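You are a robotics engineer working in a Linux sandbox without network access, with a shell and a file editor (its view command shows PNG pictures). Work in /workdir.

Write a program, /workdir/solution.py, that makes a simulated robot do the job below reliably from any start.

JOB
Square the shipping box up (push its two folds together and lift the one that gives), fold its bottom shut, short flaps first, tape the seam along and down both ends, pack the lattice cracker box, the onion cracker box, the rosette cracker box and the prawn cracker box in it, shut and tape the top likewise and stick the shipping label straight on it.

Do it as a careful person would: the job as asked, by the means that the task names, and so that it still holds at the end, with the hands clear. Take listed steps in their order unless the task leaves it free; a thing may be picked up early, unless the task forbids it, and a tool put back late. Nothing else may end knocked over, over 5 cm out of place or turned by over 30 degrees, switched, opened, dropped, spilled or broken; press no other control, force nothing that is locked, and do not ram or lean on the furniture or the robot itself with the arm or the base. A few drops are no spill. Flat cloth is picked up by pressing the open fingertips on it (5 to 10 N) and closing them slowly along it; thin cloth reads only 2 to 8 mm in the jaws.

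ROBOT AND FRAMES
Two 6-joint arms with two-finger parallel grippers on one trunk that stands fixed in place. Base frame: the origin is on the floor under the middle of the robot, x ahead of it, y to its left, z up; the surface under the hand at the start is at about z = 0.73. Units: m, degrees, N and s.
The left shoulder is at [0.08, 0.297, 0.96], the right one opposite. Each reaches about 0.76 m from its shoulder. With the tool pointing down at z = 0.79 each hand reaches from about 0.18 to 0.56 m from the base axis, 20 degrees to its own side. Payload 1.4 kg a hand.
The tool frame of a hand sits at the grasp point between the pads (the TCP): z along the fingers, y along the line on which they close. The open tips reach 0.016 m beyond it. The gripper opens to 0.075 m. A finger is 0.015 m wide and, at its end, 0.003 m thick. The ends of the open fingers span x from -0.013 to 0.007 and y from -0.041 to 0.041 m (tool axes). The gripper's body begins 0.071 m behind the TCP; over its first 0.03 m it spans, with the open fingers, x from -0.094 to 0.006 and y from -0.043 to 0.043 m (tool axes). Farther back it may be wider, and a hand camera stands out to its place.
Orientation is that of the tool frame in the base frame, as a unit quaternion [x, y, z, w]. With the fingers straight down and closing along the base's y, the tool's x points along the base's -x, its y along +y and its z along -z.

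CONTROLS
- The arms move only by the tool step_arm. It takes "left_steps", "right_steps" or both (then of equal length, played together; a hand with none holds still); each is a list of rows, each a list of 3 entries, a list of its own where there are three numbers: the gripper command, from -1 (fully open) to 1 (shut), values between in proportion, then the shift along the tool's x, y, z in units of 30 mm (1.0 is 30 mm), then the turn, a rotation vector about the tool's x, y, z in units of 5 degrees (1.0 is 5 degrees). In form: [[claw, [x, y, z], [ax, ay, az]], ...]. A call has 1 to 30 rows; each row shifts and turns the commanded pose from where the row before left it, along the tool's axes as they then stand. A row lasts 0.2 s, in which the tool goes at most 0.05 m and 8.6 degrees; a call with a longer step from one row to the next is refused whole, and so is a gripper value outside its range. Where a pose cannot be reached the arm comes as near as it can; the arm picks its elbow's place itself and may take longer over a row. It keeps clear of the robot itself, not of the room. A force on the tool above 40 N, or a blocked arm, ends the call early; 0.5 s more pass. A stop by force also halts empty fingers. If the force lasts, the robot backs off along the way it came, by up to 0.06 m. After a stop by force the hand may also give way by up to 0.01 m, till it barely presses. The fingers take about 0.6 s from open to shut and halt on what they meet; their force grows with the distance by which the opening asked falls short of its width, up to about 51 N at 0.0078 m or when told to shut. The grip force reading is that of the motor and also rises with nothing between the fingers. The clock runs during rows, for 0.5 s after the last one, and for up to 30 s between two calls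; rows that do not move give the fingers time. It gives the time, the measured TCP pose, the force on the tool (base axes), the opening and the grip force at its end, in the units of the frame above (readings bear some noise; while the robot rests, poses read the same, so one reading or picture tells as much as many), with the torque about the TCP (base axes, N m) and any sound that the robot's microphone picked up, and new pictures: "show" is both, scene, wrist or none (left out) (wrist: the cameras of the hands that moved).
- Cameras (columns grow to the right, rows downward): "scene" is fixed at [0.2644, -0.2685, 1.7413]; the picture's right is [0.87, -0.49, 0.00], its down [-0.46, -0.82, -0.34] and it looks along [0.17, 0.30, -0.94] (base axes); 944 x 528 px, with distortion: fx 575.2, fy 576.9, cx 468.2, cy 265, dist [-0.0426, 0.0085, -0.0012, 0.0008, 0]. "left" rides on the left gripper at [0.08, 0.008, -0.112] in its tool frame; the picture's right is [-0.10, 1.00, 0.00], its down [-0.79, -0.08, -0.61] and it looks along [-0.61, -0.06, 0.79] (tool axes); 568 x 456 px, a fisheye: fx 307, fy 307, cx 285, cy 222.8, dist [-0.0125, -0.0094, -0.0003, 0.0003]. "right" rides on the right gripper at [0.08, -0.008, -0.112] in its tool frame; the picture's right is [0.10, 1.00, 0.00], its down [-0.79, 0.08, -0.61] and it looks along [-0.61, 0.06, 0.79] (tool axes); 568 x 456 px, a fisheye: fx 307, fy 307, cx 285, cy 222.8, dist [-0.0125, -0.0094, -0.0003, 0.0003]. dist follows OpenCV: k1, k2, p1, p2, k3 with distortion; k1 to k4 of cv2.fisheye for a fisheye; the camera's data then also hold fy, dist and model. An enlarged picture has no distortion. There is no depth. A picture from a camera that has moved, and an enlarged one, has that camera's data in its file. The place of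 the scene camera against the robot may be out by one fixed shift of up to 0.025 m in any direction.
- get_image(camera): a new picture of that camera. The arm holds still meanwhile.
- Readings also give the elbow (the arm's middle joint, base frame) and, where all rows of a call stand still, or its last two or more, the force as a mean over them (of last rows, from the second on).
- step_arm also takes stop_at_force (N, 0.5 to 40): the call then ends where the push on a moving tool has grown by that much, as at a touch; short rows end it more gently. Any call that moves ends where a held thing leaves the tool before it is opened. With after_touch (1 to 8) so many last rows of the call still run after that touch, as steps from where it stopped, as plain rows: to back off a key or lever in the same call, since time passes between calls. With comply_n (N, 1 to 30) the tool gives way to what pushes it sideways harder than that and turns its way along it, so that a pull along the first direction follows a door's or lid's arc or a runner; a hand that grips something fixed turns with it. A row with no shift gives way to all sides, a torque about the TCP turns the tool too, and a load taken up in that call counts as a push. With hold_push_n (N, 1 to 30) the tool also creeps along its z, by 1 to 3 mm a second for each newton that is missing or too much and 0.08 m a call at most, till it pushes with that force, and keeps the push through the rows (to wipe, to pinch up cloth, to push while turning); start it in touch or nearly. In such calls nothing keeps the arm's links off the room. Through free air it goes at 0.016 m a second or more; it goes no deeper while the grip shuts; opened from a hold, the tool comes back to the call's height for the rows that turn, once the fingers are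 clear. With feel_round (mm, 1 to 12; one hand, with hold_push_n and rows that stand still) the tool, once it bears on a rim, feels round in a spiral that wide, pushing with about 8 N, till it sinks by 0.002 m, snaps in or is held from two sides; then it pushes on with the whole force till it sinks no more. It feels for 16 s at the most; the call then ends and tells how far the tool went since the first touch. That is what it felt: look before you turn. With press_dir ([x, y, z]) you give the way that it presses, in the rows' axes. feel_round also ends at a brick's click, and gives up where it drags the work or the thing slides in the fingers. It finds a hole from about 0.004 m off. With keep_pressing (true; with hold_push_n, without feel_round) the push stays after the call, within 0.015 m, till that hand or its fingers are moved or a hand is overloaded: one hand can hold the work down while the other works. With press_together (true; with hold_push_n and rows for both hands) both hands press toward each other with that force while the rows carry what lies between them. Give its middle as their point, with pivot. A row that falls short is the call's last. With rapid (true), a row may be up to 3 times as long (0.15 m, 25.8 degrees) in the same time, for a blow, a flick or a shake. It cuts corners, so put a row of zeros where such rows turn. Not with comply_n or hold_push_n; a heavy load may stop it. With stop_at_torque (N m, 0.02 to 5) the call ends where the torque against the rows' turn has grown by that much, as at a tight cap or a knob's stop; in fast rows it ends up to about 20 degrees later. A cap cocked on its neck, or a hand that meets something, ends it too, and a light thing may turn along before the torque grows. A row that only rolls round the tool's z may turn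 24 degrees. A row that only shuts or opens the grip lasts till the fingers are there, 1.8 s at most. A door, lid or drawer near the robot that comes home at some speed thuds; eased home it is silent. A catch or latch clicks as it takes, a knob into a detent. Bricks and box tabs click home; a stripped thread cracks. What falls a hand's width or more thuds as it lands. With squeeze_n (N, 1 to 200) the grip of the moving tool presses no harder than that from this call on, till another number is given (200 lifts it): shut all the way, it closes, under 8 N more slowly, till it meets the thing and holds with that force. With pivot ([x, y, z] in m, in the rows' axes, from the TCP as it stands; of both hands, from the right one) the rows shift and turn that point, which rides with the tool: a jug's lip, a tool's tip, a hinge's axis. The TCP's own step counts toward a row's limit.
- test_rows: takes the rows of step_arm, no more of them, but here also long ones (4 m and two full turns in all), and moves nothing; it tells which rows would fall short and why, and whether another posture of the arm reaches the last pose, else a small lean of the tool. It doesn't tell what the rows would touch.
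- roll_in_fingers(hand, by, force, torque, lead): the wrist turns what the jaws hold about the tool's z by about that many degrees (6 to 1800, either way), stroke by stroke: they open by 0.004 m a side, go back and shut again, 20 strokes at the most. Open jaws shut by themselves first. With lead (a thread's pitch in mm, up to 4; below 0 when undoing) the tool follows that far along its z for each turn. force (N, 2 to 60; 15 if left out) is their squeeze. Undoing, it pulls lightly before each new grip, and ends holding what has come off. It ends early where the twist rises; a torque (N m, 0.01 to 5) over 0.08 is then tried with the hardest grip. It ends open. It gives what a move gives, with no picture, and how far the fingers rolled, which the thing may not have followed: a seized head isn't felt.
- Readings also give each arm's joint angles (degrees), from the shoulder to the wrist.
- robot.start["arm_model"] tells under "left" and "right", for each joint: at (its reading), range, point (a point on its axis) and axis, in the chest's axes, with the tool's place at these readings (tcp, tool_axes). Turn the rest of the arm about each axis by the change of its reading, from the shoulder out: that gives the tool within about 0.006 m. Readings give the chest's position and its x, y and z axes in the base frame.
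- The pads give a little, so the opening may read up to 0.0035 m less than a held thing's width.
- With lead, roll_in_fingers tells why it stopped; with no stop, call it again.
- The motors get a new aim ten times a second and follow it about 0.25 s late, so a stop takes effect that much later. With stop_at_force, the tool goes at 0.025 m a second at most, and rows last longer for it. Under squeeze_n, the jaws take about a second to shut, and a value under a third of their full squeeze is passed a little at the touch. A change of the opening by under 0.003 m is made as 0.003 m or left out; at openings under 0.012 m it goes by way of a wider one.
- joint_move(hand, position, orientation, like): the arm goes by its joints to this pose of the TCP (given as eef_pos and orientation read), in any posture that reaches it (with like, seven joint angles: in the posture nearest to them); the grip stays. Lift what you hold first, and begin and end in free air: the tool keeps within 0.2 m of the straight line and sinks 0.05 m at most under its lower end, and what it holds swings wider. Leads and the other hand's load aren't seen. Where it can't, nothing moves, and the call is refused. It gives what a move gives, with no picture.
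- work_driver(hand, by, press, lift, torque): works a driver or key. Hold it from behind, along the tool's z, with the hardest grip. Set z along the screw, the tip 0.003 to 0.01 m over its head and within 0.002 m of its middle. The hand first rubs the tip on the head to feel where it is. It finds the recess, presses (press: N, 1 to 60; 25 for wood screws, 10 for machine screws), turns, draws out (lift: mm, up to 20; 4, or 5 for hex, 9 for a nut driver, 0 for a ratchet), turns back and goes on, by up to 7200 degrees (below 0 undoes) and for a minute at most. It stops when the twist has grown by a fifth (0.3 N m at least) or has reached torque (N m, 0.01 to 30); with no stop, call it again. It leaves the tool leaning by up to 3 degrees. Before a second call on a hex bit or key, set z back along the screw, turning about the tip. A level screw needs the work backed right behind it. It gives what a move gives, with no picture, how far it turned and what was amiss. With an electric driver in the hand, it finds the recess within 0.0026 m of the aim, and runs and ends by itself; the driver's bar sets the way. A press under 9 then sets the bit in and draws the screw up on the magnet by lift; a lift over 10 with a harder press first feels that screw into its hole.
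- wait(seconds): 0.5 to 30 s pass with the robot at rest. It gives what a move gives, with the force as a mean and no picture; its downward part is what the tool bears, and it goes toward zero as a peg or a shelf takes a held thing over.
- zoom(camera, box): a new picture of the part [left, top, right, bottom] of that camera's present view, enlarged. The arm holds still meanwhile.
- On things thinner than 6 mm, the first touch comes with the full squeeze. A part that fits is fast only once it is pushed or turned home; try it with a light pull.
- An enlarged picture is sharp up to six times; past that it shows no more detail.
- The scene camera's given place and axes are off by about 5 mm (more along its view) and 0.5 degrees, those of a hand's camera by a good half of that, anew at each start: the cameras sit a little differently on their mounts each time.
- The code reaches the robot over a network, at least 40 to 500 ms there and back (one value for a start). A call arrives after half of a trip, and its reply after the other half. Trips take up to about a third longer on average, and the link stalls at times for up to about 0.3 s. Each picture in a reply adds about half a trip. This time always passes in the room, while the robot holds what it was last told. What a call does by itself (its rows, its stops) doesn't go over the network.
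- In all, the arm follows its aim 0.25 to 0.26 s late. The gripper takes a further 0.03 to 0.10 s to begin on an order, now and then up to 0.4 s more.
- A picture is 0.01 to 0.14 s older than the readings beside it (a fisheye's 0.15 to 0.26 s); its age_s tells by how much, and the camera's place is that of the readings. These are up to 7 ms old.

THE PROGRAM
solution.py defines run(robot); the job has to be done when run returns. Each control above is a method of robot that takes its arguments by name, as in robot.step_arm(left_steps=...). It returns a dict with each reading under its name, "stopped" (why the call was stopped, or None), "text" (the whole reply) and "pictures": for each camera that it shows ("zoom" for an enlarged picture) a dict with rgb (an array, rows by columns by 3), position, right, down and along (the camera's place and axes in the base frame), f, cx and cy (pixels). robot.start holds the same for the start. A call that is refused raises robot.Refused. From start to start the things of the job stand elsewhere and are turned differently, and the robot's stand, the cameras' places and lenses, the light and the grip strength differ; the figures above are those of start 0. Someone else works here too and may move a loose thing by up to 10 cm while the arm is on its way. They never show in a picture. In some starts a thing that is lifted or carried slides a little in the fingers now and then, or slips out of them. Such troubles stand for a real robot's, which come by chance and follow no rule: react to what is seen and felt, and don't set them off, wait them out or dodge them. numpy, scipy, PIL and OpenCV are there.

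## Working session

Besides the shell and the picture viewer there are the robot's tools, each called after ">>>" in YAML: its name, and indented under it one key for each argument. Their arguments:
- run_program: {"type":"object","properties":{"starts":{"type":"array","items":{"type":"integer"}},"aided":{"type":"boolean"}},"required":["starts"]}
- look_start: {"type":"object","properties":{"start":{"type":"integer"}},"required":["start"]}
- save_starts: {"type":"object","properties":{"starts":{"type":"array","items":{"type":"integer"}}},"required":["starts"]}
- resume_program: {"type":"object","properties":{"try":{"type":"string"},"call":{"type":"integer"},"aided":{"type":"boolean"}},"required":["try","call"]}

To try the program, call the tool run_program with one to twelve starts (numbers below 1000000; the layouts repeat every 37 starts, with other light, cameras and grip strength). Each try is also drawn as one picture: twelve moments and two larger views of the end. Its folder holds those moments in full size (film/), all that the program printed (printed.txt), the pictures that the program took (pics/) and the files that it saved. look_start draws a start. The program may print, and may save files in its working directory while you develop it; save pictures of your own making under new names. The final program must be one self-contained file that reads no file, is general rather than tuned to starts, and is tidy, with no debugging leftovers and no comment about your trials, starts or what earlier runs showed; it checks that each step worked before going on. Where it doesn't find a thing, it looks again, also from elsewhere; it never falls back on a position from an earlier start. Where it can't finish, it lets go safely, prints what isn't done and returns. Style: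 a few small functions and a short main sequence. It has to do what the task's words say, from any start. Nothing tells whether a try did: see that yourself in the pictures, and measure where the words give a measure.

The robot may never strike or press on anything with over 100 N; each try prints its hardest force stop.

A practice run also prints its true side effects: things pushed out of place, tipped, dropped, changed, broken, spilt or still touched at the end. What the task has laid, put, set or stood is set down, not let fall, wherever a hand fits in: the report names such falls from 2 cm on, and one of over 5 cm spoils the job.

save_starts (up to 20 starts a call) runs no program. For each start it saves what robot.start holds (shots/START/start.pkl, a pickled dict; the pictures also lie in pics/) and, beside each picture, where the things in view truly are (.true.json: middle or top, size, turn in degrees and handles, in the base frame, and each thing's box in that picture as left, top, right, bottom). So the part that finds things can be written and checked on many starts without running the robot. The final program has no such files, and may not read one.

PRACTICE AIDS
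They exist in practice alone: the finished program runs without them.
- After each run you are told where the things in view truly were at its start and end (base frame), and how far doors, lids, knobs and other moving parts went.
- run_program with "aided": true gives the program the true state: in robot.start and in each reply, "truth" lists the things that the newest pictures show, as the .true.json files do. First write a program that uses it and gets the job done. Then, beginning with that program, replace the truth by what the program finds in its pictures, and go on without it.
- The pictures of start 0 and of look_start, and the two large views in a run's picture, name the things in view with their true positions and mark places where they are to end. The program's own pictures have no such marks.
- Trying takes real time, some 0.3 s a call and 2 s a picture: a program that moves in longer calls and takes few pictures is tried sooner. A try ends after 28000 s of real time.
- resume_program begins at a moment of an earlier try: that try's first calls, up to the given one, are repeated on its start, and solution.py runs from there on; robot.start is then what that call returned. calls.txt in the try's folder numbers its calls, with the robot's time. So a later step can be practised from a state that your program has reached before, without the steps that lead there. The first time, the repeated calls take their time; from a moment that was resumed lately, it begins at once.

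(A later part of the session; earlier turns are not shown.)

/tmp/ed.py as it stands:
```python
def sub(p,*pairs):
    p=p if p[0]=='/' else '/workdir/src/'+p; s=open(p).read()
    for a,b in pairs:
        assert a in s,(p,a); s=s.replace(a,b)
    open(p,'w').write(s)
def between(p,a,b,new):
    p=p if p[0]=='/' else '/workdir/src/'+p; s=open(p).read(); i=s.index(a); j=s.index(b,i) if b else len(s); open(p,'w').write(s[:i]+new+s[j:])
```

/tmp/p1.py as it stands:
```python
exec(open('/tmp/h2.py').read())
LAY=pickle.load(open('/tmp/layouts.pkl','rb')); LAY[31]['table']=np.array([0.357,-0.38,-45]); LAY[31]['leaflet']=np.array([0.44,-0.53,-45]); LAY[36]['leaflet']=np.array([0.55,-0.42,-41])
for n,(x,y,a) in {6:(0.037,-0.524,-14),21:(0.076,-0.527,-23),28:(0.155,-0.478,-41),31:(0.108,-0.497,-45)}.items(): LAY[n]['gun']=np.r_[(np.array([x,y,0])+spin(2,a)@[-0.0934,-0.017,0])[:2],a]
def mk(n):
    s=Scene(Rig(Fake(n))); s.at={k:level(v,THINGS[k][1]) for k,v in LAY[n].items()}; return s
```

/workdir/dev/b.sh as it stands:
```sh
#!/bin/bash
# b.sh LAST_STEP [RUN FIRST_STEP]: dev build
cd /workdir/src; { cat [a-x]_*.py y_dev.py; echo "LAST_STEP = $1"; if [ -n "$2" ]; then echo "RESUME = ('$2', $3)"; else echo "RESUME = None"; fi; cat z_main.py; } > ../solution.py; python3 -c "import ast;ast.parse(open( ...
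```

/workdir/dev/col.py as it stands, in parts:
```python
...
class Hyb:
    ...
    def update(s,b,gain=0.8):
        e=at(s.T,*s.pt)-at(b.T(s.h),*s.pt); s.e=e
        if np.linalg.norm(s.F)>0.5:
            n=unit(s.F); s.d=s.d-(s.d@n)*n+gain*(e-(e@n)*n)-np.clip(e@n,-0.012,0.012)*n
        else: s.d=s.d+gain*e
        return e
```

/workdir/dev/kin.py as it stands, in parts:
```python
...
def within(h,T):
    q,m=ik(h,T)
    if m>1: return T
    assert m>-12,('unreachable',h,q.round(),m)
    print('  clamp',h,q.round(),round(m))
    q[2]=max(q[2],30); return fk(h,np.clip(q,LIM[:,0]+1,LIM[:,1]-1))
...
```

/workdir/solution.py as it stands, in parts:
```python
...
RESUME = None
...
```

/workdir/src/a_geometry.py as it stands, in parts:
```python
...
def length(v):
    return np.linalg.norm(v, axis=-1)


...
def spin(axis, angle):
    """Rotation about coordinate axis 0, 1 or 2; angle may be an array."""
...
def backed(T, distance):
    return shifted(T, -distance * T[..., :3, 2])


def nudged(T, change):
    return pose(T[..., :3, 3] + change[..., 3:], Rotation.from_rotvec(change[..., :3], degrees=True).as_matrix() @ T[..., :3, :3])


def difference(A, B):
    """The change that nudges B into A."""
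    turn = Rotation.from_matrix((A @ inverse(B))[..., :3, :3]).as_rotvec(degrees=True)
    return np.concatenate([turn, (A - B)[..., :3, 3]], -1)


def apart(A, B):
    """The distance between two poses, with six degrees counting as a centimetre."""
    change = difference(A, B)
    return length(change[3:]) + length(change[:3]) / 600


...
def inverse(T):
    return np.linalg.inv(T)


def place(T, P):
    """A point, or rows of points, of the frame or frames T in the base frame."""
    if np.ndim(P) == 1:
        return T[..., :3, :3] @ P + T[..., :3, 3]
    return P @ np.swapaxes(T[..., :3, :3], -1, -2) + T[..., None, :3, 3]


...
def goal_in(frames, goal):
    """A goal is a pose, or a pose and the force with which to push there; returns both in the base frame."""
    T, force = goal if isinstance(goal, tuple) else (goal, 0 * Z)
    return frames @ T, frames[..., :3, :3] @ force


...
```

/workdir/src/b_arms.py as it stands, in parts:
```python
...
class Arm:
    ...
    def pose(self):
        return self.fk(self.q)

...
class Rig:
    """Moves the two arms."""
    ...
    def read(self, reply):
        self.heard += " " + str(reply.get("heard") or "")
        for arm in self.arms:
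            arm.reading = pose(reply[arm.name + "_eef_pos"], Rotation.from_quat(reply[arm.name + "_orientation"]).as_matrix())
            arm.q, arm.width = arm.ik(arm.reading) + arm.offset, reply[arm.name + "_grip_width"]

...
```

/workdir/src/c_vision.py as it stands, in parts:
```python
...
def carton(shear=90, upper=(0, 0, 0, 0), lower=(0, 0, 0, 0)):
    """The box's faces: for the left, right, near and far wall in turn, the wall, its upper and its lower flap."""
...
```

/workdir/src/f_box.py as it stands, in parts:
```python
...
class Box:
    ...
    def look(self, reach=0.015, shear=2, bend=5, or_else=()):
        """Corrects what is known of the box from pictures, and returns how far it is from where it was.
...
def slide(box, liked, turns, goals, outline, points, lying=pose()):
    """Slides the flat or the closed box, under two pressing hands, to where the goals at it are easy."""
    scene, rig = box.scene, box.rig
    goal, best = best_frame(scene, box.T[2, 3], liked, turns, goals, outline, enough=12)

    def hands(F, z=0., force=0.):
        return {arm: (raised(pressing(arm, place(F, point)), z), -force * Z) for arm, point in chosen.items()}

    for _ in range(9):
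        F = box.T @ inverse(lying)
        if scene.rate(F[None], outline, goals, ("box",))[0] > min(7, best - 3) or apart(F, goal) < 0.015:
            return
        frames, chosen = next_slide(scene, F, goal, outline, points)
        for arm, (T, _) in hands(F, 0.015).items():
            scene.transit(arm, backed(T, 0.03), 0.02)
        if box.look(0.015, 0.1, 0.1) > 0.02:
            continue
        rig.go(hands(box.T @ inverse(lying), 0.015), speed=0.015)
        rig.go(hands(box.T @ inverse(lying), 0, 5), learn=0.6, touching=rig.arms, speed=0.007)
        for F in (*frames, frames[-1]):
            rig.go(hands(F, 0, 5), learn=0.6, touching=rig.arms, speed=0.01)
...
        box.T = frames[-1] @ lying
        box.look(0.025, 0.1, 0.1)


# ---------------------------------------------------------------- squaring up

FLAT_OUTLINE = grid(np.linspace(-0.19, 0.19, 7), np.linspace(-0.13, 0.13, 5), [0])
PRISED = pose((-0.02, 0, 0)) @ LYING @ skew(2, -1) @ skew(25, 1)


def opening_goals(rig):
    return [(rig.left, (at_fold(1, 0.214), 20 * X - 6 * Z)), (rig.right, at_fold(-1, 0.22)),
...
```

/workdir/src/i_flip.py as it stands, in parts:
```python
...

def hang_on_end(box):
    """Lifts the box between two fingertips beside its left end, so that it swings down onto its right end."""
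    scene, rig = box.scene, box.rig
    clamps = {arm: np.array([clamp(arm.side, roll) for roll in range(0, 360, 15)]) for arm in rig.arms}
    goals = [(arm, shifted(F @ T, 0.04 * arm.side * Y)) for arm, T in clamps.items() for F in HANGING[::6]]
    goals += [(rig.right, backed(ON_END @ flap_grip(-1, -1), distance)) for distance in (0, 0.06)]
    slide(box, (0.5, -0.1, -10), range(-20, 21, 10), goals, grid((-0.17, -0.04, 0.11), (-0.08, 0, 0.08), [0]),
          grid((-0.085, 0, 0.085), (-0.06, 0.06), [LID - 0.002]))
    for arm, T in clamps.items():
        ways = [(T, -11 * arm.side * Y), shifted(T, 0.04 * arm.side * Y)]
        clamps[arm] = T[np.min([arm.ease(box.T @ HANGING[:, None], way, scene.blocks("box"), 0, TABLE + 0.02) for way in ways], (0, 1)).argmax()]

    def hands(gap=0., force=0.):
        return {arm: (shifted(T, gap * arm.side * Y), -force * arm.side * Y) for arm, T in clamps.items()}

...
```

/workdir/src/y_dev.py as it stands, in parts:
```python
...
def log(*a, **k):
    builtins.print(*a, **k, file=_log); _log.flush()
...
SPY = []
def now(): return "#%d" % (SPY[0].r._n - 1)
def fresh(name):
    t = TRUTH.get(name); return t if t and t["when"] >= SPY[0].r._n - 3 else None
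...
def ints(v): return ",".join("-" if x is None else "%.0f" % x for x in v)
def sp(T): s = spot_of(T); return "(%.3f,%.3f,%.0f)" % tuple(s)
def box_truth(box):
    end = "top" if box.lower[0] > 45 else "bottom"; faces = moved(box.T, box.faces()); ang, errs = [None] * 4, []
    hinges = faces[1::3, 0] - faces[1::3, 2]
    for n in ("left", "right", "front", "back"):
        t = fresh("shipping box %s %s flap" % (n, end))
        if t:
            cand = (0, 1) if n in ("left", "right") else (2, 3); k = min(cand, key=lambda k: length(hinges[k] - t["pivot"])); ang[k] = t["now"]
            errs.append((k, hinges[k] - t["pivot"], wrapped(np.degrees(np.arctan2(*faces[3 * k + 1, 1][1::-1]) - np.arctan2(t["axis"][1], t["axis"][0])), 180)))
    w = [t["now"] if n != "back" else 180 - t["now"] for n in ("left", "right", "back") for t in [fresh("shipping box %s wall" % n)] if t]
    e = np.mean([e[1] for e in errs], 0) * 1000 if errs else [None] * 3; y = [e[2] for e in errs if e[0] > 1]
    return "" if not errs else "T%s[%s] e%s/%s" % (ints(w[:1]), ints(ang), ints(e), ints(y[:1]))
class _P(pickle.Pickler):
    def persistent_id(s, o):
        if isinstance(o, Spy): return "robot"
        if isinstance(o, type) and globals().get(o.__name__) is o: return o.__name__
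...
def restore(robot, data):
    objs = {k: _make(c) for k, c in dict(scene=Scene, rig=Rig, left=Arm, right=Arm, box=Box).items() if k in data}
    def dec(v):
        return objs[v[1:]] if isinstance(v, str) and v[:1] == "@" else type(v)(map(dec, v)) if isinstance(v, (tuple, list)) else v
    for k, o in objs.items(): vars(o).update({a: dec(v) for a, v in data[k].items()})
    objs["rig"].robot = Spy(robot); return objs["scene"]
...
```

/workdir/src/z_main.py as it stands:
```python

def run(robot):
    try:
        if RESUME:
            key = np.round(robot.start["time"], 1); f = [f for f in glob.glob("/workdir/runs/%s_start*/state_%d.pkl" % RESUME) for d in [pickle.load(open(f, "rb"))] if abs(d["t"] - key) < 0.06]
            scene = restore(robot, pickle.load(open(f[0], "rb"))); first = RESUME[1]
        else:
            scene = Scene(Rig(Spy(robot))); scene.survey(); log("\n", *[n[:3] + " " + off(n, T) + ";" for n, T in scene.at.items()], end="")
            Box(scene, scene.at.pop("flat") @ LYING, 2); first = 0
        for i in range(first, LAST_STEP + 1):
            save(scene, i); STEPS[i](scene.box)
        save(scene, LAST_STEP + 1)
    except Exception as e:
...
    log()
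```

```bash
cd /workdir; cat > dev/l.sh <<'E'
#!/bin/bash
# l.sh RUN [tail lines] [starts]
cd /workdir/runs; r=$1; n=${2:-12}; shift; shift
for d in ${r}_start*; do s=${d#*start}; if [ $# -gt 0 ] && [[ ! " $* " =~ " $s " ]]; then continue; fi; echo "--- $s"; tail -n $n $d/log.txt | cut -c1-${W:-230}; done
E
chmod +x dev/l.sh; dev/l.sh 089 60
```

```text
--- 25
 lea ; fla 4,5/1; lab 2,11/-0; gun (0.608,-0.465,9); lat False; oni -2,4/0; ros 2,11/1; pra 4,11/-0; lat False; lat -7,8/0;
 tab (0.716,-0.110,1); lea ; fla -2,7/1; lab -12,12/1; gun 12,5/3; oni -12,8/1; ros -8,10/1; pra -9,10/1; lat -9,9/1;
== 0 unfold #47 t=138 spot (0.500,-0.124,-95) 14
 #52 slide (0.477,-0.150,-95) mv2 2[0,0,0,0] 96 T2[0,-0,0,0] e-2,7,0/1 
 #62 slide (0.508,-0.135,-92) mv14 2[0,0,0,-0] 97 T2[0,-,-0,0] e-3,8,-0/1 
 #66 slide (0.507,-0.137,-93) mv2 2[0,0,0,-0] 96 T2[0,-,-0,0] e-4,7,-0/1 
 #76 slide (0.508,-0.135,-93) mv14 2[0,0,0,-0] 96 T2[0,-,-0,0] e-3,9,-0/1 
 #80 slide (0.507,-0.136,-93) mv2 2[0,0,0,-0] 96 T2[0,-,-0,0] e-4,7,-0/1 
 #90 slide (0.509,-0.134,-92) mv14 2[0,0,0,-0] 96 T2[0,-,-0,0] e-3,9,-0/1 
 #94 slide (0.508,-0.136,-93) mv2 2[0,0,0,-0] 96 T2[0,-,-0,0] e-4,7,-0/1 
 #104 slide (0.510,-0.134,-92) mv14 2[0,0,0,-0] 97 T2[0,-,-0,0] e-3,9,-0/1 
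 #108 slide (0.509,-0.136,-93) mv2 2[0,0,0,-0] 95 T2[0,-,-0,0] e-4,7,-0/1 
 #118 slide (0.510,-0.134,-92) mv14 2[0,0,0,-0] 95 T2[0,-,-0,0] e-3,9,-0/1 
 #122 slide (0.509,-0.136,-93) mv2 2[0,0,0,-0] 95 T2[0,-,-0,0] e-4,7,-0/1 
 #132 slide (0.511,-0.134,-92) mv15 2[0,0,0,-0] 96 T2[0,-,-0,0] e-3,8,-0/1 
 #136 slide (0.509,-0.136,-93) mv2 2[0,0,0,-0] 96 T2[0,-,-0,0] e-5,7,-0/1 
 #146 slide (0.511,-0.134,-92) mv15 2[0,0,0,-0] 96 T2[0,-,-0,0] e-3,9,-0/1 
 #150 slide (0.510,-0.135,-93) mv2 2[0,0,0,-0] 96 T2[0,-,-0,0] e-4,7,-0/1 
 #160 slide (0.511,-0.133,-93) mv15 2[0,0,0,-0] 95 T2[0,-,-0,0] e-3,8,-0/1 
 #164 slide (0.510,-0.135,-93) mv2 2[0,0,0,-0] 96 T2[0,-,-0,0] e-4,7,-0/1 
 #174 slide (0.512,-0.133,-93) mv15 2[0,0,0,-0] 96 T2[0,-,-0,0] e-3,9,-0/1 
 #179 prise (0.511,-0.134,-93) mv1 2[0,0,0,-0] 96 T2[0,-0,-0,0] e-3,7,0/1 
 #189 prise (0.517,-0.106,-94) mv43 25[0,-0,-0,0] 46/85 T24[0,-0,0,0] e-3,7,2/1 
== 1 stand_up #189 t=362 spot (0.488,0.032,-60) 14
 #194 stand_up (0.519,-0.106,-94) mv1 25[1,-0,0,0] 76 T24[0,-0,0,0] e-2,7,1/1 
 #209 stand_up (0.489,0.027,-59) mv5 42[-2,-1,-1,2] 90 T41[0,-0,0,1] e-5,8,-0/1 
== 2 fold_short_flaps #209 t=402
 #213 take (0.489,0.027,-59) mv0 42[-1,-1,-1,-1] 85 T41[0,-0,0,1] e-5,8,-0/0  spot (0.452,-0.064,-92) 15
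 #224 fold_shor (0.418,-0.128,-92) mv7 42[-3,-2,0,-1] 76 T42[-2,-0,0,1] e-4,7,-2/1 
 #237 square (0.448,-0.090,-92) mv8 77[-3,-0,-0,-1] 76 T76[-1,1,-0,1] e-5,8,0/0 
 #256 bend_shor (0.447,-0.079,-93) mv9 87[-3,89,-0,-1] 77 T88[-1,102,-0,1] e-4,7,-0/0 
 #260 take (0.446,-0.079,-93) mv1 88[-1,90,-0,-1] 76 T88[-1,99,-0,1] e-5,7,-0/-0 
 #283 bend_shor (0.445,-0.078,-94) mv4 89[96,84,-3,-1] 81 T88[99,84,-0,-1] e-2,7,0/0 
 #287 take (0.445,-0.079,-94) mv1 89[97,83,-3,0] 78 T88[99,84,-0,-1] e-2,6,-0/1 
 #300 fold_shor (0.446,-0.079,-94) mv1 89[98,88,-6,59] 73 T89[88,88,-0,60] e-2,8,-2/1 
== 3 fold_long_flaps #300 t=549 spot (0.488,-0.124,-46) 15
 #309 fold_long (0.495,-0.117,-45) mv9 88[97,88,-5,59] 74 T88[87,89,-0,58] e-2,10,-5/1 
 #341 fold_long (0.511,-0.112,-41) mv17 91[97,88,89,33] 86 T92[90,90,90,33] e-4,8,-0/1 
 #357 fold_long (0.510,-0.113,-41) mv2 91[90,90,90,91] 87 T92[90,90,90,90] e-4,8,-0/1 
== 4 tape_seam #357 t=626 gun False; gun False; gun 14,4/4; gun False; gun False; gun 14,5/3; gun False; gun False; gun 14,6/2; <rip> <rip> <rip> <rip> <rip> <rip> <rip> <rip> <rip> <rip> <rip> <rip> <rip> <snap> gun 13,7/3;
 #465 tape_seam (0.505,-0.112,-42) mv6 92[90,90,90,90] 85 T92[90,-,-,90] e-6,8,-0/1 
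== 5 turn_over #465 t=865 spot (0.536,-0.076,-20) 10
 #471 slide (0.505,-0.113,-41) mv1 92[90,90,90,90] 84 T92[90,90,90,90] e-5,8,-0/1 
 #481 slide (0.547,-0.074,-18) mv11 92[90,90,90,90] 87 T92[90,90,90,90] e-5,8,-0/1 
 #488 hang_on_e (0.547,-0.074,-19) mv0 92[90,90,90,90] 80 T92[90,90,90,90] e-5,9,-0/1 
 #498 EXC Trouble('the box slipped from between the hands') turn_over:1612 hang_on_end:1602 check:26

--- 3
 #123 slide (0.502,-0.137,-67) mv0 2[-0,0,-0,0] 94 T2[0,-0,-0,0] e-5,-4,0/-0 
 #132 slide (0.502,-0.137,-67) mv14 2[-0,0,-0,0] 93 T2[0,-0,-0,0] e-5,-4,0/-0 
 #136 slide (0.503,-0.137,-67) mv0 2[-0,0,-0,0] 94 T2[0,-0,-0,0] e-5,-4,0/-0 
 #145 slide (0.502,-0.137,-67) mv14 2[-0,0,-0,0] 91 T2[0,-0,-0,0] e-5,-4,0/0 
 #149 slide (0.502,-0.137,-67) mv0 2[-0,0,-0,0] 94 T2[0,-0,-0,0] e-5,-4,0/-0 
 #158 slide (0.502,-0.137,-67) mv15 2[-0,0,-0,0] 93 T2[0,-0,-0,0] e-5,-4,0/-0 
 #163 prise (0.503,-0.138,-67) mv1 2[-0,0,-0,0] 96 T2[0,-0,-0,0] e-5,-5,0/-0 
 #177 prise (0.510,-0.148,-67) mv13 3[-0,0,-0,1] 96/60 T2[0,0,0,0] e-4,-5,1/-1  spot (0.488,-0.136,-69) 7
 #181 slide (0.509,-0.148,-67) mv1 2[-0,0,-0,-0] 93 T2[0,-,0,0] e-6,-4,-0/-0 
 #190 slide (0.507,-0.146,-67) mv21 2[-0,0,-0,0] 93 T2[0,-,-0,0] e-5,-3,-0/-0 
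 #194 slide (0.507,-0.146,-67) mv0 2[-0,0,-0,0] 93 T2[0,-,-0,0] e-5,-3,-0/-0 
 #203 slide (0.505,-0.145,-67) mv20 2[-0,0,-0,0] 93 T2[0,-,-0,0] e-6,-4,-0/-0 
 #207 slide (0.505,-0.145,-68) mv0 2[-0,0,-0,0] 92 T2[0,-,-0,0] e-6,-4,-0/-0 
 #216 slide (0.506,-0.145,-67) mv20 2[-0,0,-0,0] 94 T2[0,-,-0,0] e-5,-3,-0/-0 
 #220 slide (0.506,-0.145,-67) mv0 2[-0,0,-0,0] 91 T2[0,-,-0,0] e-5,-3,-0/-0 
 #229 slide (0.506,-0.146,-67) mv20 2[-0,0,-0,0] 93 T2[0,-,-0,0] e-6,-3,-0/-0 
 #233 slide (0.505,-0.145,-67) mv0 2[-0,0,-0,0] 91 T2[0,-,-0,0] e-6,-3,-0/-0 
 #242 slide (0.506,-0.145,-67) mv20 2[-0,0,-0,0] 94 T2[0,-,-0,0] e-5,-3,-0/-0 
 #246 slide (0.506,-0.145,-67) mv0 2[-0,0,-0,0] 93 T2[0,-,-0,0] e-6,-3,-0/-0 
 #255 slide (0.506,-0.145,-67) mv20 2[-0,0,-0,0] 93 T2[0,-,-0,0] e-5,-3,-0/-0 
 #259 slide (0.506,-0.145,-67) mv1 2[-0,0,-0,0] 92 T2[0,-,-0,0] e-5,-3,-0/-0 
 #268 slide (0.506,-0.145,-67) mv20 2[-0,0,-0,0] 93 T2[0,-,-0,0] e-5,-3,-0/-0 
 #272 slide (0.506,-0.145,-67) mv1 2[-0,0,-0,0] 93 T2[0,-,-0,0] e-5,-3,-0/-0 
 #281 slide (0.506,-0.145,-67) mv20 2[-0,0,-0,0] 94 T2[0,-,-0,0] e-5,-3,-0/-0 
 #285 slide (0.506,-0.145,-67) mv0 2[-0,0,-0,0] 92 T2[0,-,-0,0] e-5,-3,-0/-0 
 #294 slide (0.506,-0.145,-67) mv20 2[-0,0,-0,0] 93 T2[0,-,-0,0] e-5,-3,-0/-0 
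 #299 prise (0.506,-0.146,-67) mv1 2[-0,0,-0,0] 96 T2[0,0,-0,0] e-5,-5,0/-0 
 #311 prise (0.514,-0.155,-68) mv12 3[-0,0,-0,1] 97/96 T2[0,0,-0,0] e-4,-4,1/-0  spot (0.488,-0.136,-69) 7
 #315 slide (0.512,-0.154,-68) mv2 2[-0,0,-0,-0] 94 T2[0,0,-0,0] e-6,-4,0/-0 
 #324 slide (0.505,-0.144,-65) mv19 2[-0,0,-0,0] 94 T2[0,0,-0,0] e-5,-3,0/-0 
 #328 slide (0.505,-0.145,-66) mv1 2[-0,0,-0,0] 92 T2[0,0,-0,0] e-5,-4,0/-0 
 #337 slide (0.505,-0.144,-66) mv19 2[-0,0,-0,0] 93 T2[0,0,-0,0] e-5,-3,0/-0 
 #341 slide (0.505,-0.144,-66) mv1 2[-0,0,-0,0] 92 T2[0,0,-0,0] e-5,-4,0/-0 
 #350 slide (0.505,-0.144,-65) mv19 2[-0,0,-0,0] 94 T2[0,0,-0,0] e-5,-4,0/-0 
 #354 slide (0.504,-0.145,-66) mv1 2[-0,0,-0,0] 92 T2[0,0,-0,0] e-5,-4,0/-0 
 #363 slide (0.505,-0.144,-66) mv18 2[-0,0,-0,0] 94 T2[0,0,-0,0] e-5,-4,0/-0 
 #367 slide (0.504,-0.144,-66) mv0 2[-0,0,-0,0] 93 T2[0,0,-0,0] e-5,-4,0/-0 
 #376 slide (0.505,-0.144,-65) mv19 2[-0,0,-0,0] 92 T2[0,0,-0,0] e-5,-4,0/-0 
 #380 slide (0.504,-0.145,-65) mv1 2[-0,0,-0,0] 93 T2[0,0,-0,0] e-6,-4,0/-0 
 #389 slide (0.505,-0.144,-65) mv19 2[-0,0,-0,0] 94 T2[0,0,-0,0] e-5,-3,0/-0 
 #393 slide (0.505,-0.145,-65) mv0 2[-0,0,-0,0] 93 T2[0,0,-0,0] e-5,-4,0/-0 
 #402 slide (0.505,-0.144,-65) mv19 2[-0,0,-0,0] 94 T2[0,0,-0,0] e-5,-3,0/0 
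 #406 slide (0.505,-0.145,-65) mv1 2[-0,0,-0,0] 93 T2[0,0,-0,0] e-5,-4,0/-0 
 #415 slide (0.505,-0.144,-65) mv19 2[-0,0,-0,0] 94 T2[0,0,-0,0] e-5,-3,0/0 
 #419 slide (0.504,-0.145,-65) mv1 2[-0,0,-0,0] 93 T2[0,0,-0,0] e-6,-4,0/-0 
 #428 slide (0.505,-0.145,-65) mv20 2[-0,0,-0,0] 93 T2[0,0,-0,0] e-5,-3,0/-0 
 #433 prise (0.505,-0.147,-65) mv2 2[-0,0,-0,0] 96 T2[0,0,-0,0] e-5,-4,0/-0  STOP 441 in row 24 (left hand): the arm was blocked (hand on something  STOP 445 in row 24 (left hand): the arm was blocked (hand on something 
 #450 prise (0.492,-0.115,-66) mv48 26[0,-0,-0,1] 41/88 T25[0,0,0,0] e-4,-3,2/-1 
== 1 stand_up #450 t=728 spot (0.416,-0.064,-70) 16
 #456 stand_up (0.492,-0.114,-66) mv1 25[0,-0,-0,1] 89 T25[0,0,0,0] e-4,-2,1/-0 
 #473 stand_up (0.412,-0.077,-69) mv14 42[-2,2,0,1] 83 T42[0,0,0,1] e-5,-2,-0/-0 
== 2 fold_short_flaps #473 t=768
 #477 take (0.412,-0.078,-69) mv0 41[-0,0,-3,0] 83 T42[0,0,0,1] e-5,-3,-0/-0  spot (0.452,-0.040,-92) 14
 #488 fold_shor (0.416,-0.094,-92) mv9 40[-0,-0,-7,2] 76 T41[-1,0,-2,1] e-2,-2,-1/-1 
 #501 square (0.446,-0.057,-92) mv10 74[-3,1,-4,-1] 81 T74[-1,2,-3,1] e-3,-3,-1/-0 
 #519 bend_shor (0.447,-0.028,-90) mv8 86[-4,89,-3,-1] 83 T85[-1,17,-3,1] e-5,-4,-0/-0 
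 #523 take (0.442,-0.047,-92) mv20 84[-5,89,-2,-3] 62 T79[-1,14,-2,-0] e-6,-9,-1/-1 
 #544 bend_shor (0.441,-0.056,-92) mv0 90[88,89,-2,-3] 28/48 T103[2,10,-2,-1] e-14,29,-0/0 FAILED
 #544 EXC Trouble('the box is not where it should be') fold_short_flaps:1375 bend_short_flap:1343 look:1855 look:1111
```

```bash
cd /workdir; ls runs/089_start25/pics | tail -8; ls runs/089_start25/film; cat dev/mont.py; ls runs/089_start3/pics | tail -14; awk '$1>=500 && $1<=520' runs/089_start3/calls.txt | tr '\n' ';'
```

```text
516_scene.json
516_scene.png
517_left.json
517_left.png
518_right.json
518_right.png
529_scene.json
529_scene.png
00_0s.png
01_77s.png
02_147s.png
03_236s.png
04_362s.png
05_476s.png
06_532s.png
07_634s.png
08_733s.png
09_868s.png
10_898s.png
11_935s.png
import sys,glob
from PIL import Image, ImageDraw
# mont.py out cols width files...
out,cols,w=sys.argv[1],int(sys.argv[2]),int(sys.argv[3]); fs=sys.argv[4:]
ims=[Image.open(f).convert('RGB') for f in fs]
ims=[m.resize((w,int(m.height*w/m.width)),Image.LANCZOS) for m in ims]
rows=[ims[i:i+cols] for i in range(0,len(ims),cols)]
H=sum(max(m.height for m in r) for r in rows)
W=Image.new('RGB',(w*cols,H)); y=0;k=0
for r in rows:
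    for i,m in enumerate(r):
        W.paste(m,(i*w,y)); ImageDraw.Draw(W).text((i*w+3,y+2),fs[k].split('/')[-1][:-4],fill=(0,255,255)); k+=1
    y+=max(m.height for m in r)
W.save(out)
543_right.json
543_right.png
546_scene.json
546_scene.png
547_left.json
547_left.png
566_scene.json
566_scene.png
567_left.json
567_left.png
568_right.json
568_right.png
569_scene.json
569_scene.png
500 806.1 s get_image;501 806.4 s get_image;502 811.3 s step_arm;503 812.6 s step_arm;504 813.7 s step_arm;505 814.8 s step_arm;506 815.7 s step_arm;507 816.8 s step_arm;508 817.6 s step_arm;509 818.7 s step_arm;510 819.8 s step_arm;511 820.7 s step_arm;512 821.7 s step_arm;513 822.8 s step_arm;514 824.1 s step_arm;515 827.0 s step_arm;516 830.1 s step_arm;517 830.3 s get_image;518 830.6 s get_image;519 830.9 s get_image;520 832.5 s step_arm;
```

View /workdir/runs/089_start25/film.png

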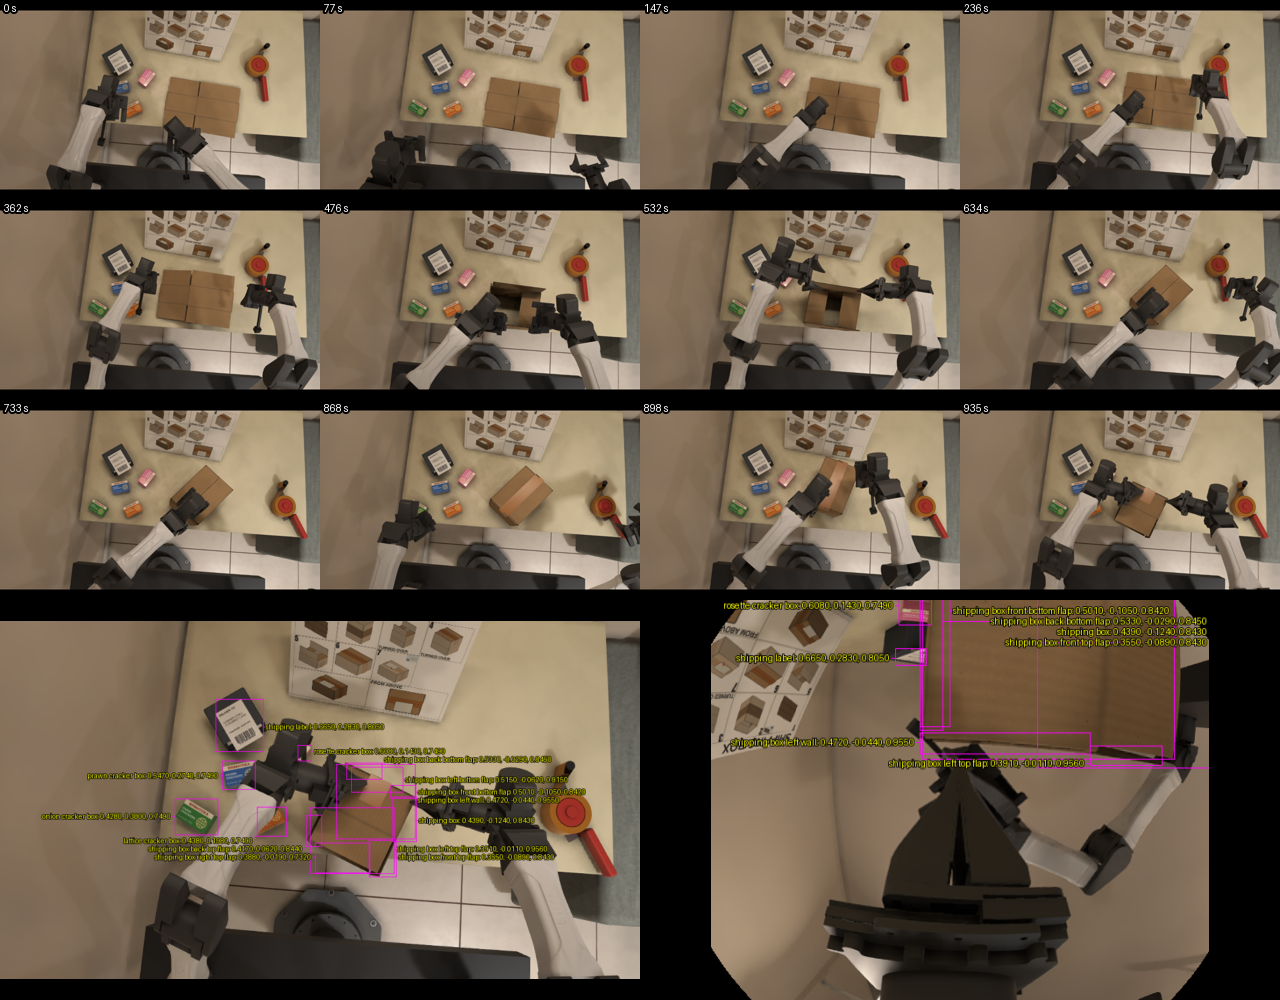

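```bash
cd /workdir; python3 - <<'E'
exec(open('/tmp/ed.py').read())
between('y_dev.py','def box_truth(box):','class _P(','''def true_box(empty=True):
    """true frame in the bottom-up convention (or top-up), shear, upper angles"""
    w = [t["now"] if n != "back" else 180 - t["now"] for n in ("left", "right", "back") for t in [fresh("shipping box %s wall" % n)] if t]
    sh = w[0] if w else 90; F = carton(sh); P, Q, ang = [], [], [None] * 4
    for k, n in enumerate(("left", "right", "front", "back")):
        t = fresh("shipping box %s wall" % n) or (n == "front" and fresh("shipping box"))
        if t: P.append(F[3 * k, 0]); Q.append(t["centre"])
        for j, end in ((1, "bottom"), (2, "top")):
            t = fresh("shipping box %s %s flap" % (n, end))
            if t:
                P.append(F[3 * k + j, 0] - F[3 * k + j, 2]); Q.append(t["pivot"])
                if (j == 1) == empty: ang[k if empty or k > 1 else 1 - k] = t["now"]
    if len(P) < 3 or np.linalg.svd(P - np.mean(P, 0))[1][1] < 0.01: return None, sh, ang
    P, Q = np.array(P), np.array(Q); R = Rotation.align_vectors(Q - Q.mean(0), P - P.mean(0))[0].as_matrix()
    T = pose(Q.mean(0) - R @ P.mean(0), R)
    return (T, sh, ang) if empty else (T @ pose(R=spin(1, 180)), 180 - sh, ang)
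def box_truth(box, ref=None):
    T, sh, ang = true_box(box.empty); out = "T%.0f[%s]" % (sh, ints(ang))
    if T is None: return out
    if ref is None: d = difference(box.T, T); return out + " e%s/%.0f" % (ints(d[3:] * 1000), d[2])
    D = inverse(ref) @ T; return out + " @%s/%s" % (ints(D[:3, 3] * 1000), ints(difference(D, pose())[:3]))
TRACE = set(); _go = Rig.go
def go(s, goals, within=pose(), *a, **k):
    st = [f for f in traceback.extract_stack() if f.name in TRACE]
    if not st: return _go(s, goals, within, *a, **k)
    e = _go(s, goals, within, *a, **dict(k, show="scene")); out = ""
    for arm, way in goals.items():
        T = goal_in(within, way[-1] if isinstance(way, list) else way)[0]; R = within[:3, :3]
        out += " %s%s f%s" % (arm.name[0], ints((place(arm.pose, arm.tip) - place(T, arm.tip)) @ R * 1000), ints(np.array(SPY[0].last[arm.name + "_contact_force"]) @ R))
    log("\\n ", now(), "L%d" % st[-1].lineno, out, box_truth(BOX[0], within), end=""); return e
Rig.go = go; BOX = []
''')
sub('z_main.py',("        for i in range(first","        BOX[:] = [scene.box]\n        for i in range(first"))
sub('/workdir/dev/b.sh',('cat z_main.py;','echo "TRACE.update(\'$TRACE\'.split())"; [ -n "$EXTRA" ] && cat $EXTRA; cat z_main.py;'))
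between('f_box.py','''        rig.go(hands(box.T @ inverse(lying), 0.015), speed=0.015)''','''

# ---------------------------------------------------------------- squaring up''','''        rig.go(hands(box.T @ inverse(lying), 0.015), speed=0.015)
        rig.go(hands(box.T @ inverse(lying), 0, 5), learn=0.6, touching=rig.arms, speed=0.007)
        for F in frames:
            rig.go(hands(F, 0, 5), learn=0.6, touching=rig.arms, speed=0.01)
        box.T = F @ lying
        for _ in range(4):
            box.look(0.025, 0.1, 0.1)
            lack = difference(frames[-1] @ lying, box.T)
            if apart(frames[-1] @ lying, box.T) < 0.01 or length(lack[3:]) > 0.05:
                break
            F = nudged(F, lack)
            rig.go(hands(F, 0, 5), learn=0.3, touching=rig.arms, speed=0.007)
            box.T = nudged(box.T, lack / 2)
        rig.go({arm: [arm.pose, backed(arm.pose, 0.06)] for arm in rig.arms}, speed=0.015)
        box.look(0.02, 0.1, 0.1)
''')
sub('f_box.py',("    for _ in range(9):\n        F = box.T","    for _ in range(7):\n        F = box.T"),("apart(F, goal) < 0.015","apart(F, goal) < 0.018"))
E
TRACE="hang_on_end" dev/b.sh 5 089 5
```

```text
(no output)
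```

>>> resume_program:
  try: "089_start25"
  call: 465
  aided: true

```text
start 25: the program crashed; ended at 869 s after 0 calls; force stops 0; side effects: none; picture: runs/090_start25/film.png
truly, at the start (base frame, m): shipping box middle [0.487, -0.078, 0.732], turned -96.0 degrees; lattice cracker box middle [0.438, 0.198, 0.749], turned -59.0 degrees; shipping box inside top [0.443, -0.074, 0.813], turned -96.0 degrees; onion cracker box middle [0.428, 0.38, 0.749], turned -116.0 degrees; rosette cracker box middle [0.608, 0.143, 0.749], turned 148.0 degrees; prawn cracker box middle [0.547, 0.274, 0.749], turned -74.0 degrees; shipping label middle [0.665, 0.283, 0.805], turned -54.0 degrees; shipping box left bottom flap middle [0.403, -0.04, 0.738], turned to 0.0 degrees (shut 90.0, open 0.0); shipping box front bottom flap middle [0.396, -0.069, 0.732], turned to 0.0 degrees (shut 90.0, open 0.0); shipping box back bottom flap middle [0.381, -0.229, 0.741], turned to 0.0 degrees (shut 90.0, open 0.0); shipping box left wall middle [0.49, -0.048, 0.738], turned to 2.0 degrees (shut 90.0, open 0.0); shipping box back wall middle [0.472, -0.238, 0.741], turned to 178.0 degrees (shut 90.0, open 0.0); label feeder middle [0.686, 0.298, 0.767], turned -54.0 degrees; shipping box left top flap middle [0.577, -0.057, 0.738], turned to 0.0 degrees (shut 90.0, open 0.0); shipping box front top flap middle [0.578, -0.087, 0.732], turned to 0.0 degrees (shut 90.0, open 0.0); shipping box back top flap middle [0.562, -0.247, 0.741], turned to 0.0 degrees (shut 90.0, open 0.0)
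truly, at the end (base frame, m): shipping box middle [0.457, -0.184, 0.861], turned -42.0 degrees; lattice cracker box middle [0.438, 0.198, 0.749], turned -59.0 degrees; shipping box inside top [0.512, -0.123, 0.906], turned -42.0 degrees; onion cracker box middle [0.428, 0.38, 0.749], turned -116.0 degrees; rosette cracker box middle [0.608, 0.143, 0.749], turned 148.0 degrees; prawn cracker box middle [0.547, 0.274, 0.749], turned -74.0 degrees; shipping label middle [0.665, 0.283, 0.805], turned -54.0 degrees; red tape gun middle [0.482, -0.597, 0.759], turned 30.0 degrees; shipping box left wall middle [0.427, -0.046, 0.861], turned to 92.2 degrees (shut 90.0, open 0.0); shipping box left bottom flap middle [0.458, -0.072, 0.908], turned to 90.0 degrees (shut 90.0, open 0.0); shipping box left top flap middle [0.426, -0.045, 0.774], turned to -0.7 degrees (shut 90.0, open 0.0); label feeder middle [0.686, 0.298, 0.767], turned -54.0 degrees; shipping box back bottom flap middle [0.535, -0.088, 0.912], turned to 90.3 degrees (shut 90.0, open 0.0); shipping box back wall middle [0.562, -0.058, 0.861], turned to 87.8 degrees (shut 90.0, open 0.0)
truly, parts that move: shipping box left bottom flap turns from 90 (shut) to 0 (open) degrees: 0 at the start, -2.6 to 162.1 on the way, 90 at the end; shipping box front bottom flap turns from 90 (shut) to 0 (open) degrees: 0 at the start, -3.5 to 90.3 on the way, 90.2 at the end; shipping box back bottom flap turns from 90 (shut) to 0 (open) degrees: 0 at the start, -5.3 to 90.3 on the way, 90.3 at the end; shipping box left wall turns from 90 (shut) to 0 (open) degrees: 2 at the start, 2 to 126.2 on the way, 92.2 at the end; shipping box back wall turns from 90 (shut) to 0 (open) degrees: 178 at the start, 53.8 to 178 on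 the way, 87.8 at the end; shipping box left top flap turns from 90 (shut) to 0 (open) degrees: 0 at the start, -1.1 to 0 on the way, -0.7 at the end; shipping box front top flap turns from 90 (shut) to 0 (open) degrees: 0 at the start, -2.6 to 7.2 on the way, 0.1 at the end; shipping box back top flap turns from 90 (shut) to 0 (open) degrees: 0 at the start, 0 to 2.7 on the way, 0 at the end
Traceback (most recent call last):
  File "solution.py", line 1904, in run
    scene = restore(robot, pickle.load(open(f[0], "rb"))); first = RESUME[1]
                                            ~^^^
IndexError: list index out of range

During handling of the above exception, another exception occurred:

Traceback (most recent call last):
  File "solution.py", line 1913, in run
    log("\n", now(), "EXC", repr(e), *["%s:%d" % (f.name, f.lineno) for f in traceback.extract_tb(e.__traceback__)[1:]]); scene.view()
              ~~~^^
  File "solution.py", line 1804, in now
    def now(): return "#%d" % (SPY[0].r._n - 1)
                               ~~~^^^
IndexError: list index out of range
```

```bash
cd /workdir; python3 - <<'E'
exec(open('/tmp/ed.py').read())
between('z_main.py','            key = np.round','        else:','''            states = [pickle.load(open(f, "rb")) for r in RESUME[0].split(",") for f in glob.glob("/workdir/runs/%s_start*/state_%d.pkl" % (r, RESUME[1]))]
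            scene = restore(robot, min(states, key=lambda d: sum(length(d[h]["reading"][:3, 3] - robot.start[h + "_eef_pos"]) for h in ("left", "right")) + abs(d["t"] - robot.start["time"]) * 1e-4)); first = RESUME[1]
''')
E
TRACE="hang_on_end" dev/b.sh 5 089 5; sed -n '464,468p' runs/089_start25/calls.txt; head -3 runs/089_start25/calls.txt
```

```text
464 868.1 s get_image
465 868.6 s get_image
466 874.3 s step_arm
467 882.4 s step_arm
468 883.6 s step_arm
1 3.4 s step_arm
2 9.0 s step_arm
3 9.3 s get_image
```

>>> resume_program:
  try: "089_start25"
  call: 465
  aided: true

```text
start 25: the program ran to its end; ended at 945 s after 46 calls; force stops 0; side effects: none; picture: runs/091_start25/film.png
truly, at the start (base frame, m): shipping box middle [0.487, -0.078, 0.732], turned -96.0 degrees; lattice cracker box middle [0.438, 0.198, 0.749], turned -59.0 degrees; shipping box inside top [0.443, -0.074, 0.813], turned -96.0 degrees; onion cracker box middle [0.428, 0.38, 0.749], turned -116.0 degrees; rosette cracker box middle [0.608, 0.143, 0.749], turned 148.0 degrees; prawn cracker box middle [0.547, 0.274, 0.749], turned -74.0 degrees; shipping label middle [0.665, 0.283, 0.805], turned -54.0 degrees; shipping box left bottom flap middle [0.403, -0.04, 0.738], turned to 0.0 degrees (shut 90.0, open 0.0); shipping box front bottom flap middle [0.396, -0.069, 0.732], turned to 0.0 degrees (shut 90.0, open 0.0); shipping box back bottom flap middle [0.381, -0.229, 0.741], turned to 0.0 degrees (shut 90.0, open 0.0); shipping box left wall middle [0.49, -0.048, 0.738], turned to 2.0 degrees (shut 90.0, open 0.0); shipping box back wall middle [0.472, -0.238, 0.741], turned to 178.0 degrees (shut 90.0, open 0.0); label feeder middle [0.686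, 0.298, 0.767], turned -54.0 degrees; shipping box left top flap middle [0.577, -0.057, 0.738], turned to 0.0 degrees (shut 90.0, open 0.0); shipping box front top flap middle [0.578, -0.087, 0.732], turned to 0.0 degrees (shut 90.0, open 0.0); shipping box back top flap middle [0.562, -0.247, 0.741], turned to 0.0 degrees (shut 90.0, open 0.0)
truly, at the end (base frame, m): shipping box middle [0.475, -0.148, 0.843], turned -115.0 degrees; lattice cracker box middle [0.438, 0.198, 0.749], turned -59.0 degrees; onion cracker box middle [0.428, 0.38, 0.749], turned -116.0 degrees; rosette cracker box middle [0.608, 0.143, 0.749], turned 148.0 degrees; prawn cracker box middle [0.547, 0.274, 0.749], turned -74.0 degrees; shipping label middle [0.665, 0.283, 0.805], turned -54.0 degrees; shipping box left wall middle [0.511, -0.07, 0.955], turned to 92.2 degrees (shut 90.0, open 0.0); shipping box left top flap middle [0.432, -0.033, 0.956], turned to -0.5 degrees (shut 90.0, open 0.0); shipping box left bottom flap middle [0.554, -0.09, 0.915], turned to 89.9 degrees (shut 90.0, open 0.0); shipping box back wall middle [0.544, 0.0, 0.844], turned to 87.8 degrees (shut 90.0, open 0.0); shipping box front top flap middle [0.392, -0.109, 0.843], turned to 0.6 degrees (shut 90.0, open 0.0); shipping box back top flap middle [0.461, 0.038, 0.844], turned to 0.6 degrees (shut 90.0, open 0.0); shipping box front bottom flap middle [0.538, -0.133, 0.842], turned to 90.2 degrees (shut 90.0, open 0.0); shipping box back bottom flap middle [0.573, -0.059, 0.845], turned to 90.1 degrees (shut 90.0, open 0.0); shipping box right top flap middle [0.428, -0.041, 0.732], turned to 0.9 degrees (shut 90.0, open 0.0); shipping box right wall middle [0.508, -0.078, 0.732], turned to 92.2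 degrees (shut 90.0, open 0.0)
truly, parts that move: shipping box left bottom flap turns from 90 (shut) to 0 (open) degrees: 0 at the start, 0 to 90 on the way, 89.9 at the end; shipping box front bottom flap turns from 90 (shut) to 0 (open) degrees: 0 at the start, 0 to 90.2 on the way, 90.2 at the end; shipping box back bottom flap turns from 90 (shut) to 0 (open) degrees: 0 at the start, 0 to 90.3 on the way, 90.1 at the end; shipping box left wall turns from 90 (shut) to 0 (open) degrees: 2 at the start, 2 to 92.2 on the way, 92.2 at the end; shipping box back wall turns from 90 (shut) to 0 (open) degrees: 178 at the start, 87.8 to 178 on the way, 87.8 at the end; shipping box left top flap turns from 90 (shut) to 0 (open) degrees: 0 at the start, -0.7 to 0 on the way, -0.5 at the end; shipping box front top flap turns from 90 (shut) to 0 (open) degrees: 0 at the start, -3.6 to 0.6 on the way, 0.6 at the end; shipping box back top flap turns from 90 (shut) to 0 (open) degrees: 0 at the start, 0 to 0.7 on the way, 0.6 at the end
```

```bash
cd /workdir; dev/l.sh 091 40
```

```text
--- 25

== 5 turn_over #0 t=869 spot (0.536,-0.076,-20) 10
  #1 L1591  l-2,-0,3 f-3,3,-2 T92[90,90,90,90] @509,-121,861/0,0,-42
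  #2 L1591  r-4,-0,-10 f3,0,1 T92[90,90,90,90] @509,-121,861/0,0,-42
 #5 slide (0.505,-0.113,-41) mv2 92[90,90,90,90] 83 T92[90,90,90,90] e-4,8,-0/1 
  #6 L1591  l-2,0,5 f-2,0,-0 r-2,2,5 f-0,-1,1 T92[90,90,90,90] @509,-121,861/0,0,-42
  #7 L1591  l-6,3,-1 f-3,2,4 r-8,-1,-5 f-1,-1,4 T92[90,90,90,90] @509,-121,861/0,0,-42
  #8 L1591  l3,0,-1 f3,-2,6 r-21,-10,-5 f-6,-2,4 T92[90,90,90,90] @517,-115,861/-0,0,-42
  #9 L1591  l10,-5,-1 f3,-1,4 r2,-9,-5 f-5,-2,4 T92[90,90,90,90] @543,-103,861/-0,0,-29
  #10 L1591  l6,-3,-1 f1,0,3 r4,-3,-5 f-5,-3,4 T92[90,90,90,90] @553,-85,861/-0,0,-20
 #13 slide (0.548,-0.076,-19) mv12 92[90,90,90,90] 89 T92[90,90,90,90] e-5,9,-0/1 
  #14 L1591  l8,-3,-1 f4,-3,4 r17,4,-4 f2,-0,5 T92[90,90,90,90] @549,-79,861/-0,0,-17
 #17 slide (0.545,-0.071,-16) mv5 92[90,90,90,90] 89 T92[90,90,90,90] e-5,8,-0/1 
  #18 L1591  l3,-0,-1 f1,0,4 r21,11,-4 f6,0,4 T92[90,90,90,90] @540,-79,861/-0,0,-18
 #21 slide (0.535,-0.071,-17) mv6 92[90,90,90,90] 87 T92[90,90,90,90] e-5,8,-0/1 
  #22 L1591  l-7,3,-1 f2,-2,4 r14,13,-4 f1,1,4 T92[90,90,90,90] @533,-80,861/-0,0,-20
 #25 slide (0.528,-0.073,-19) mv8 92[90,90,90,90] 86 T92[90,90,90,90] e-5,7,-0/1 
  #26 L1591  l-16,4,-2 f-5,3,4 r2,12,-5 f-2,0,2 T92[90,90,90,90] @532,-83,861/-0,0,-21
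  #27 L1591  l1,-2,-11 f-0,0,-1 r-1,2,-11 f0,-0,-2 T92[90,90,90,90] @531,-83,861/-0,0,-21
 #30 slide (0.527,-0.075,-20) mv5 92[90,90,90,90] 89 T92[90,90,90,90] e-5,8,-0/1 
  #31 L1602  l-2,-3,1 f-2,-1,1 T92[90,90,90,90] @531,-82,861/0,0,-21
  #33 L1602  r-3,2,-5 f1,-1,-0 T92[90,90,90,90] @531,-82,861/0,0,-21
 #36 hang_on_e (0.527,-0.074,-20) mv1 92[90,90,90,90] 82 T92[90,90,90,90] e-5,8,-0/0 
  #37 L1606  l-0,4,1 f-2,0,2 r-2,-2,1 f-1,-1,1 T92[90,90,90,90] @72,-6,12/0,0,-0
  #38 L1607  l-2,-6,5 f-1,4,2 r-1,3,8 f-1,-3,1 T92[90,90,90,90] @73,-8,12/0,0,-0
  #39 L1609  l-3,-9,7 f-0,11,1 r-5,5,2 f0,-10,1 T92[90,90,90,90] @69,-9,12/0,0,-2
  #40 L1609  l-3,-8,-14 f1,10,-1 r-2,6,-2 f-1,-9,-2 T92[90,90,90,90] @68,-9,-6/-0,-2,-3
  #41 L1609  l-2,-8,-16 f0,9,-4 r2,6,-1 f-1,-10,-2 T92[90,90,90,90] @71,-7,-9/-2,1,-1
  #42 L1609  l1,-8,-5 f2,9,-2 r-0,5,-5 f-2,-9,-1 T92[90,90,90,90] @72,-8,-7/1,7,-3
  #43 L1609  l0,-8,-0 f1,9,-2 r-3,5,-3 f-0,-9,-1 T92[90,90,90,90] @71,-9,-8/3,11,-3
  #44 L1609  l0,-7,-1 f2,9,0 r-4,7,10 f-4,-9,-2 T92[90,90,90,90] @80,-11,-61/2,54,-5
  #45 L1609  l-25,-51,10 f-1,1,0 r-15,23,16 f-0,-1,0 T92[90,90,90,90] @93,-6,-59/3,42,-5
 #45 EXC Trouble('the box slipped from between the hands') turn_over:1620 hang_on_end:1610 check:26
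```

```bash
cd /workdir; python3 - <<'E'
exec(open('/tmp/ed.py').read())
between('i_flip.py','PIVOT =','def hang_on_end','''PIVOT = pose((-0.06, 0, -0.012))
ON_END = pose((0.03, 0, -0.017), spin(1, -90))


def tumbling(angle):
    """The frame between the fingertips while the box rolls by the angle over its lower right edge, which slides."""
    height = (spin(1, angle) @ [-0.171, 0, 0.119])[2] - 0.131
    return pose((np.interp(angle, (0, 35, 75, 90), (-0.06, -0.06, 0.015, 0.018)), 0, height), spin(1, 0.5 * angle))


HANGING = np.array([tumbling(angle) for angle in (0, 6, 13, 21, 30, 40, 50, 60, 70, 78, 85, 90)])


''')
sub('i_flip.py',("HANGING[::6]","HANGING[[0, 6, 11]]"),("(-0.17, -0.04, 0.11)","(-0.11, 0, 0.11)"))
sub('y_dev.py',('''return out + " @%s/%s" % (ints(D[:3, 3] * 1000), ints(difference(D, pose())[:3]))''','''return out + " @%s/%s" % (ints(D[:3, 3] * 1000), ints(difference(D, pose())[:3])) + (" P%s th%.0f" % (" ".join(ints(place(inverse(T) @ a.pose, a.tip) * 1000) for a in box.rig.arms), np.degrees(np.arccos(T[2, 2]))) if "PTS" in TRACE else "")'''),
 ('''    st = [f for f in traceback.extract_stack() if f.name in TRACE]
''','''    st = [f for f in traceback.extract_stack() if f.name not in ("go", "settle", "<listcomp>")][-1:]; st = [f for f in st if f.name in TRACE]
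'''))
E
TRACE="hang_on_end PTS" dev/b.sh 6 089 5; cd /tmp; python3 dry.py 25 0 | cut -c1-400
```

```text
25 ok 10s slid(0.51,-0.14,-96)=13 stan(0.46,0.02,-70)=13 shor(0.45,-0.06,-92)=14 tapi(0.50,-0.10,-46)=13 slid(0.49,-0.14,-30)=11 pack(0.46,-0.00,-80)=15 shor(0.45,-0.08,-85)=16 tapi(0.50,-0.12,-46)=16
    fold_short_flaps>square:1304 rJ6 2; tape_seam>tape:1538 lJ3 -6; tape_seam>tape:1560 lJ3 -3; stick_label:1767 lJ4 1
0 ok 18s slid(0.49,-0.16,-96)=12 stan(0.40,-0.08,-70)=14 shor(0.44,-0.08,-92)=14 tapi(0.44,-0.12,-40)=17 slid(0.48,-0.15,-30)=12 pack(0.43,-0.05,-80)=16 shor(0.45,-0.12,-85)=16 tapi(0.45,-0.16,-46)=15
    fold_short_flaps>square:1304 rJ6 -2; fold_short_flaps>take:1120 rJ4 -0; fold_short_flaps>leave:1136 rJ4 -0; stick_label>take_label:1740 lJ4 -3; stick_label>take_label:1744 lJ4 -3; stick_label:1767 lJ4 1
```

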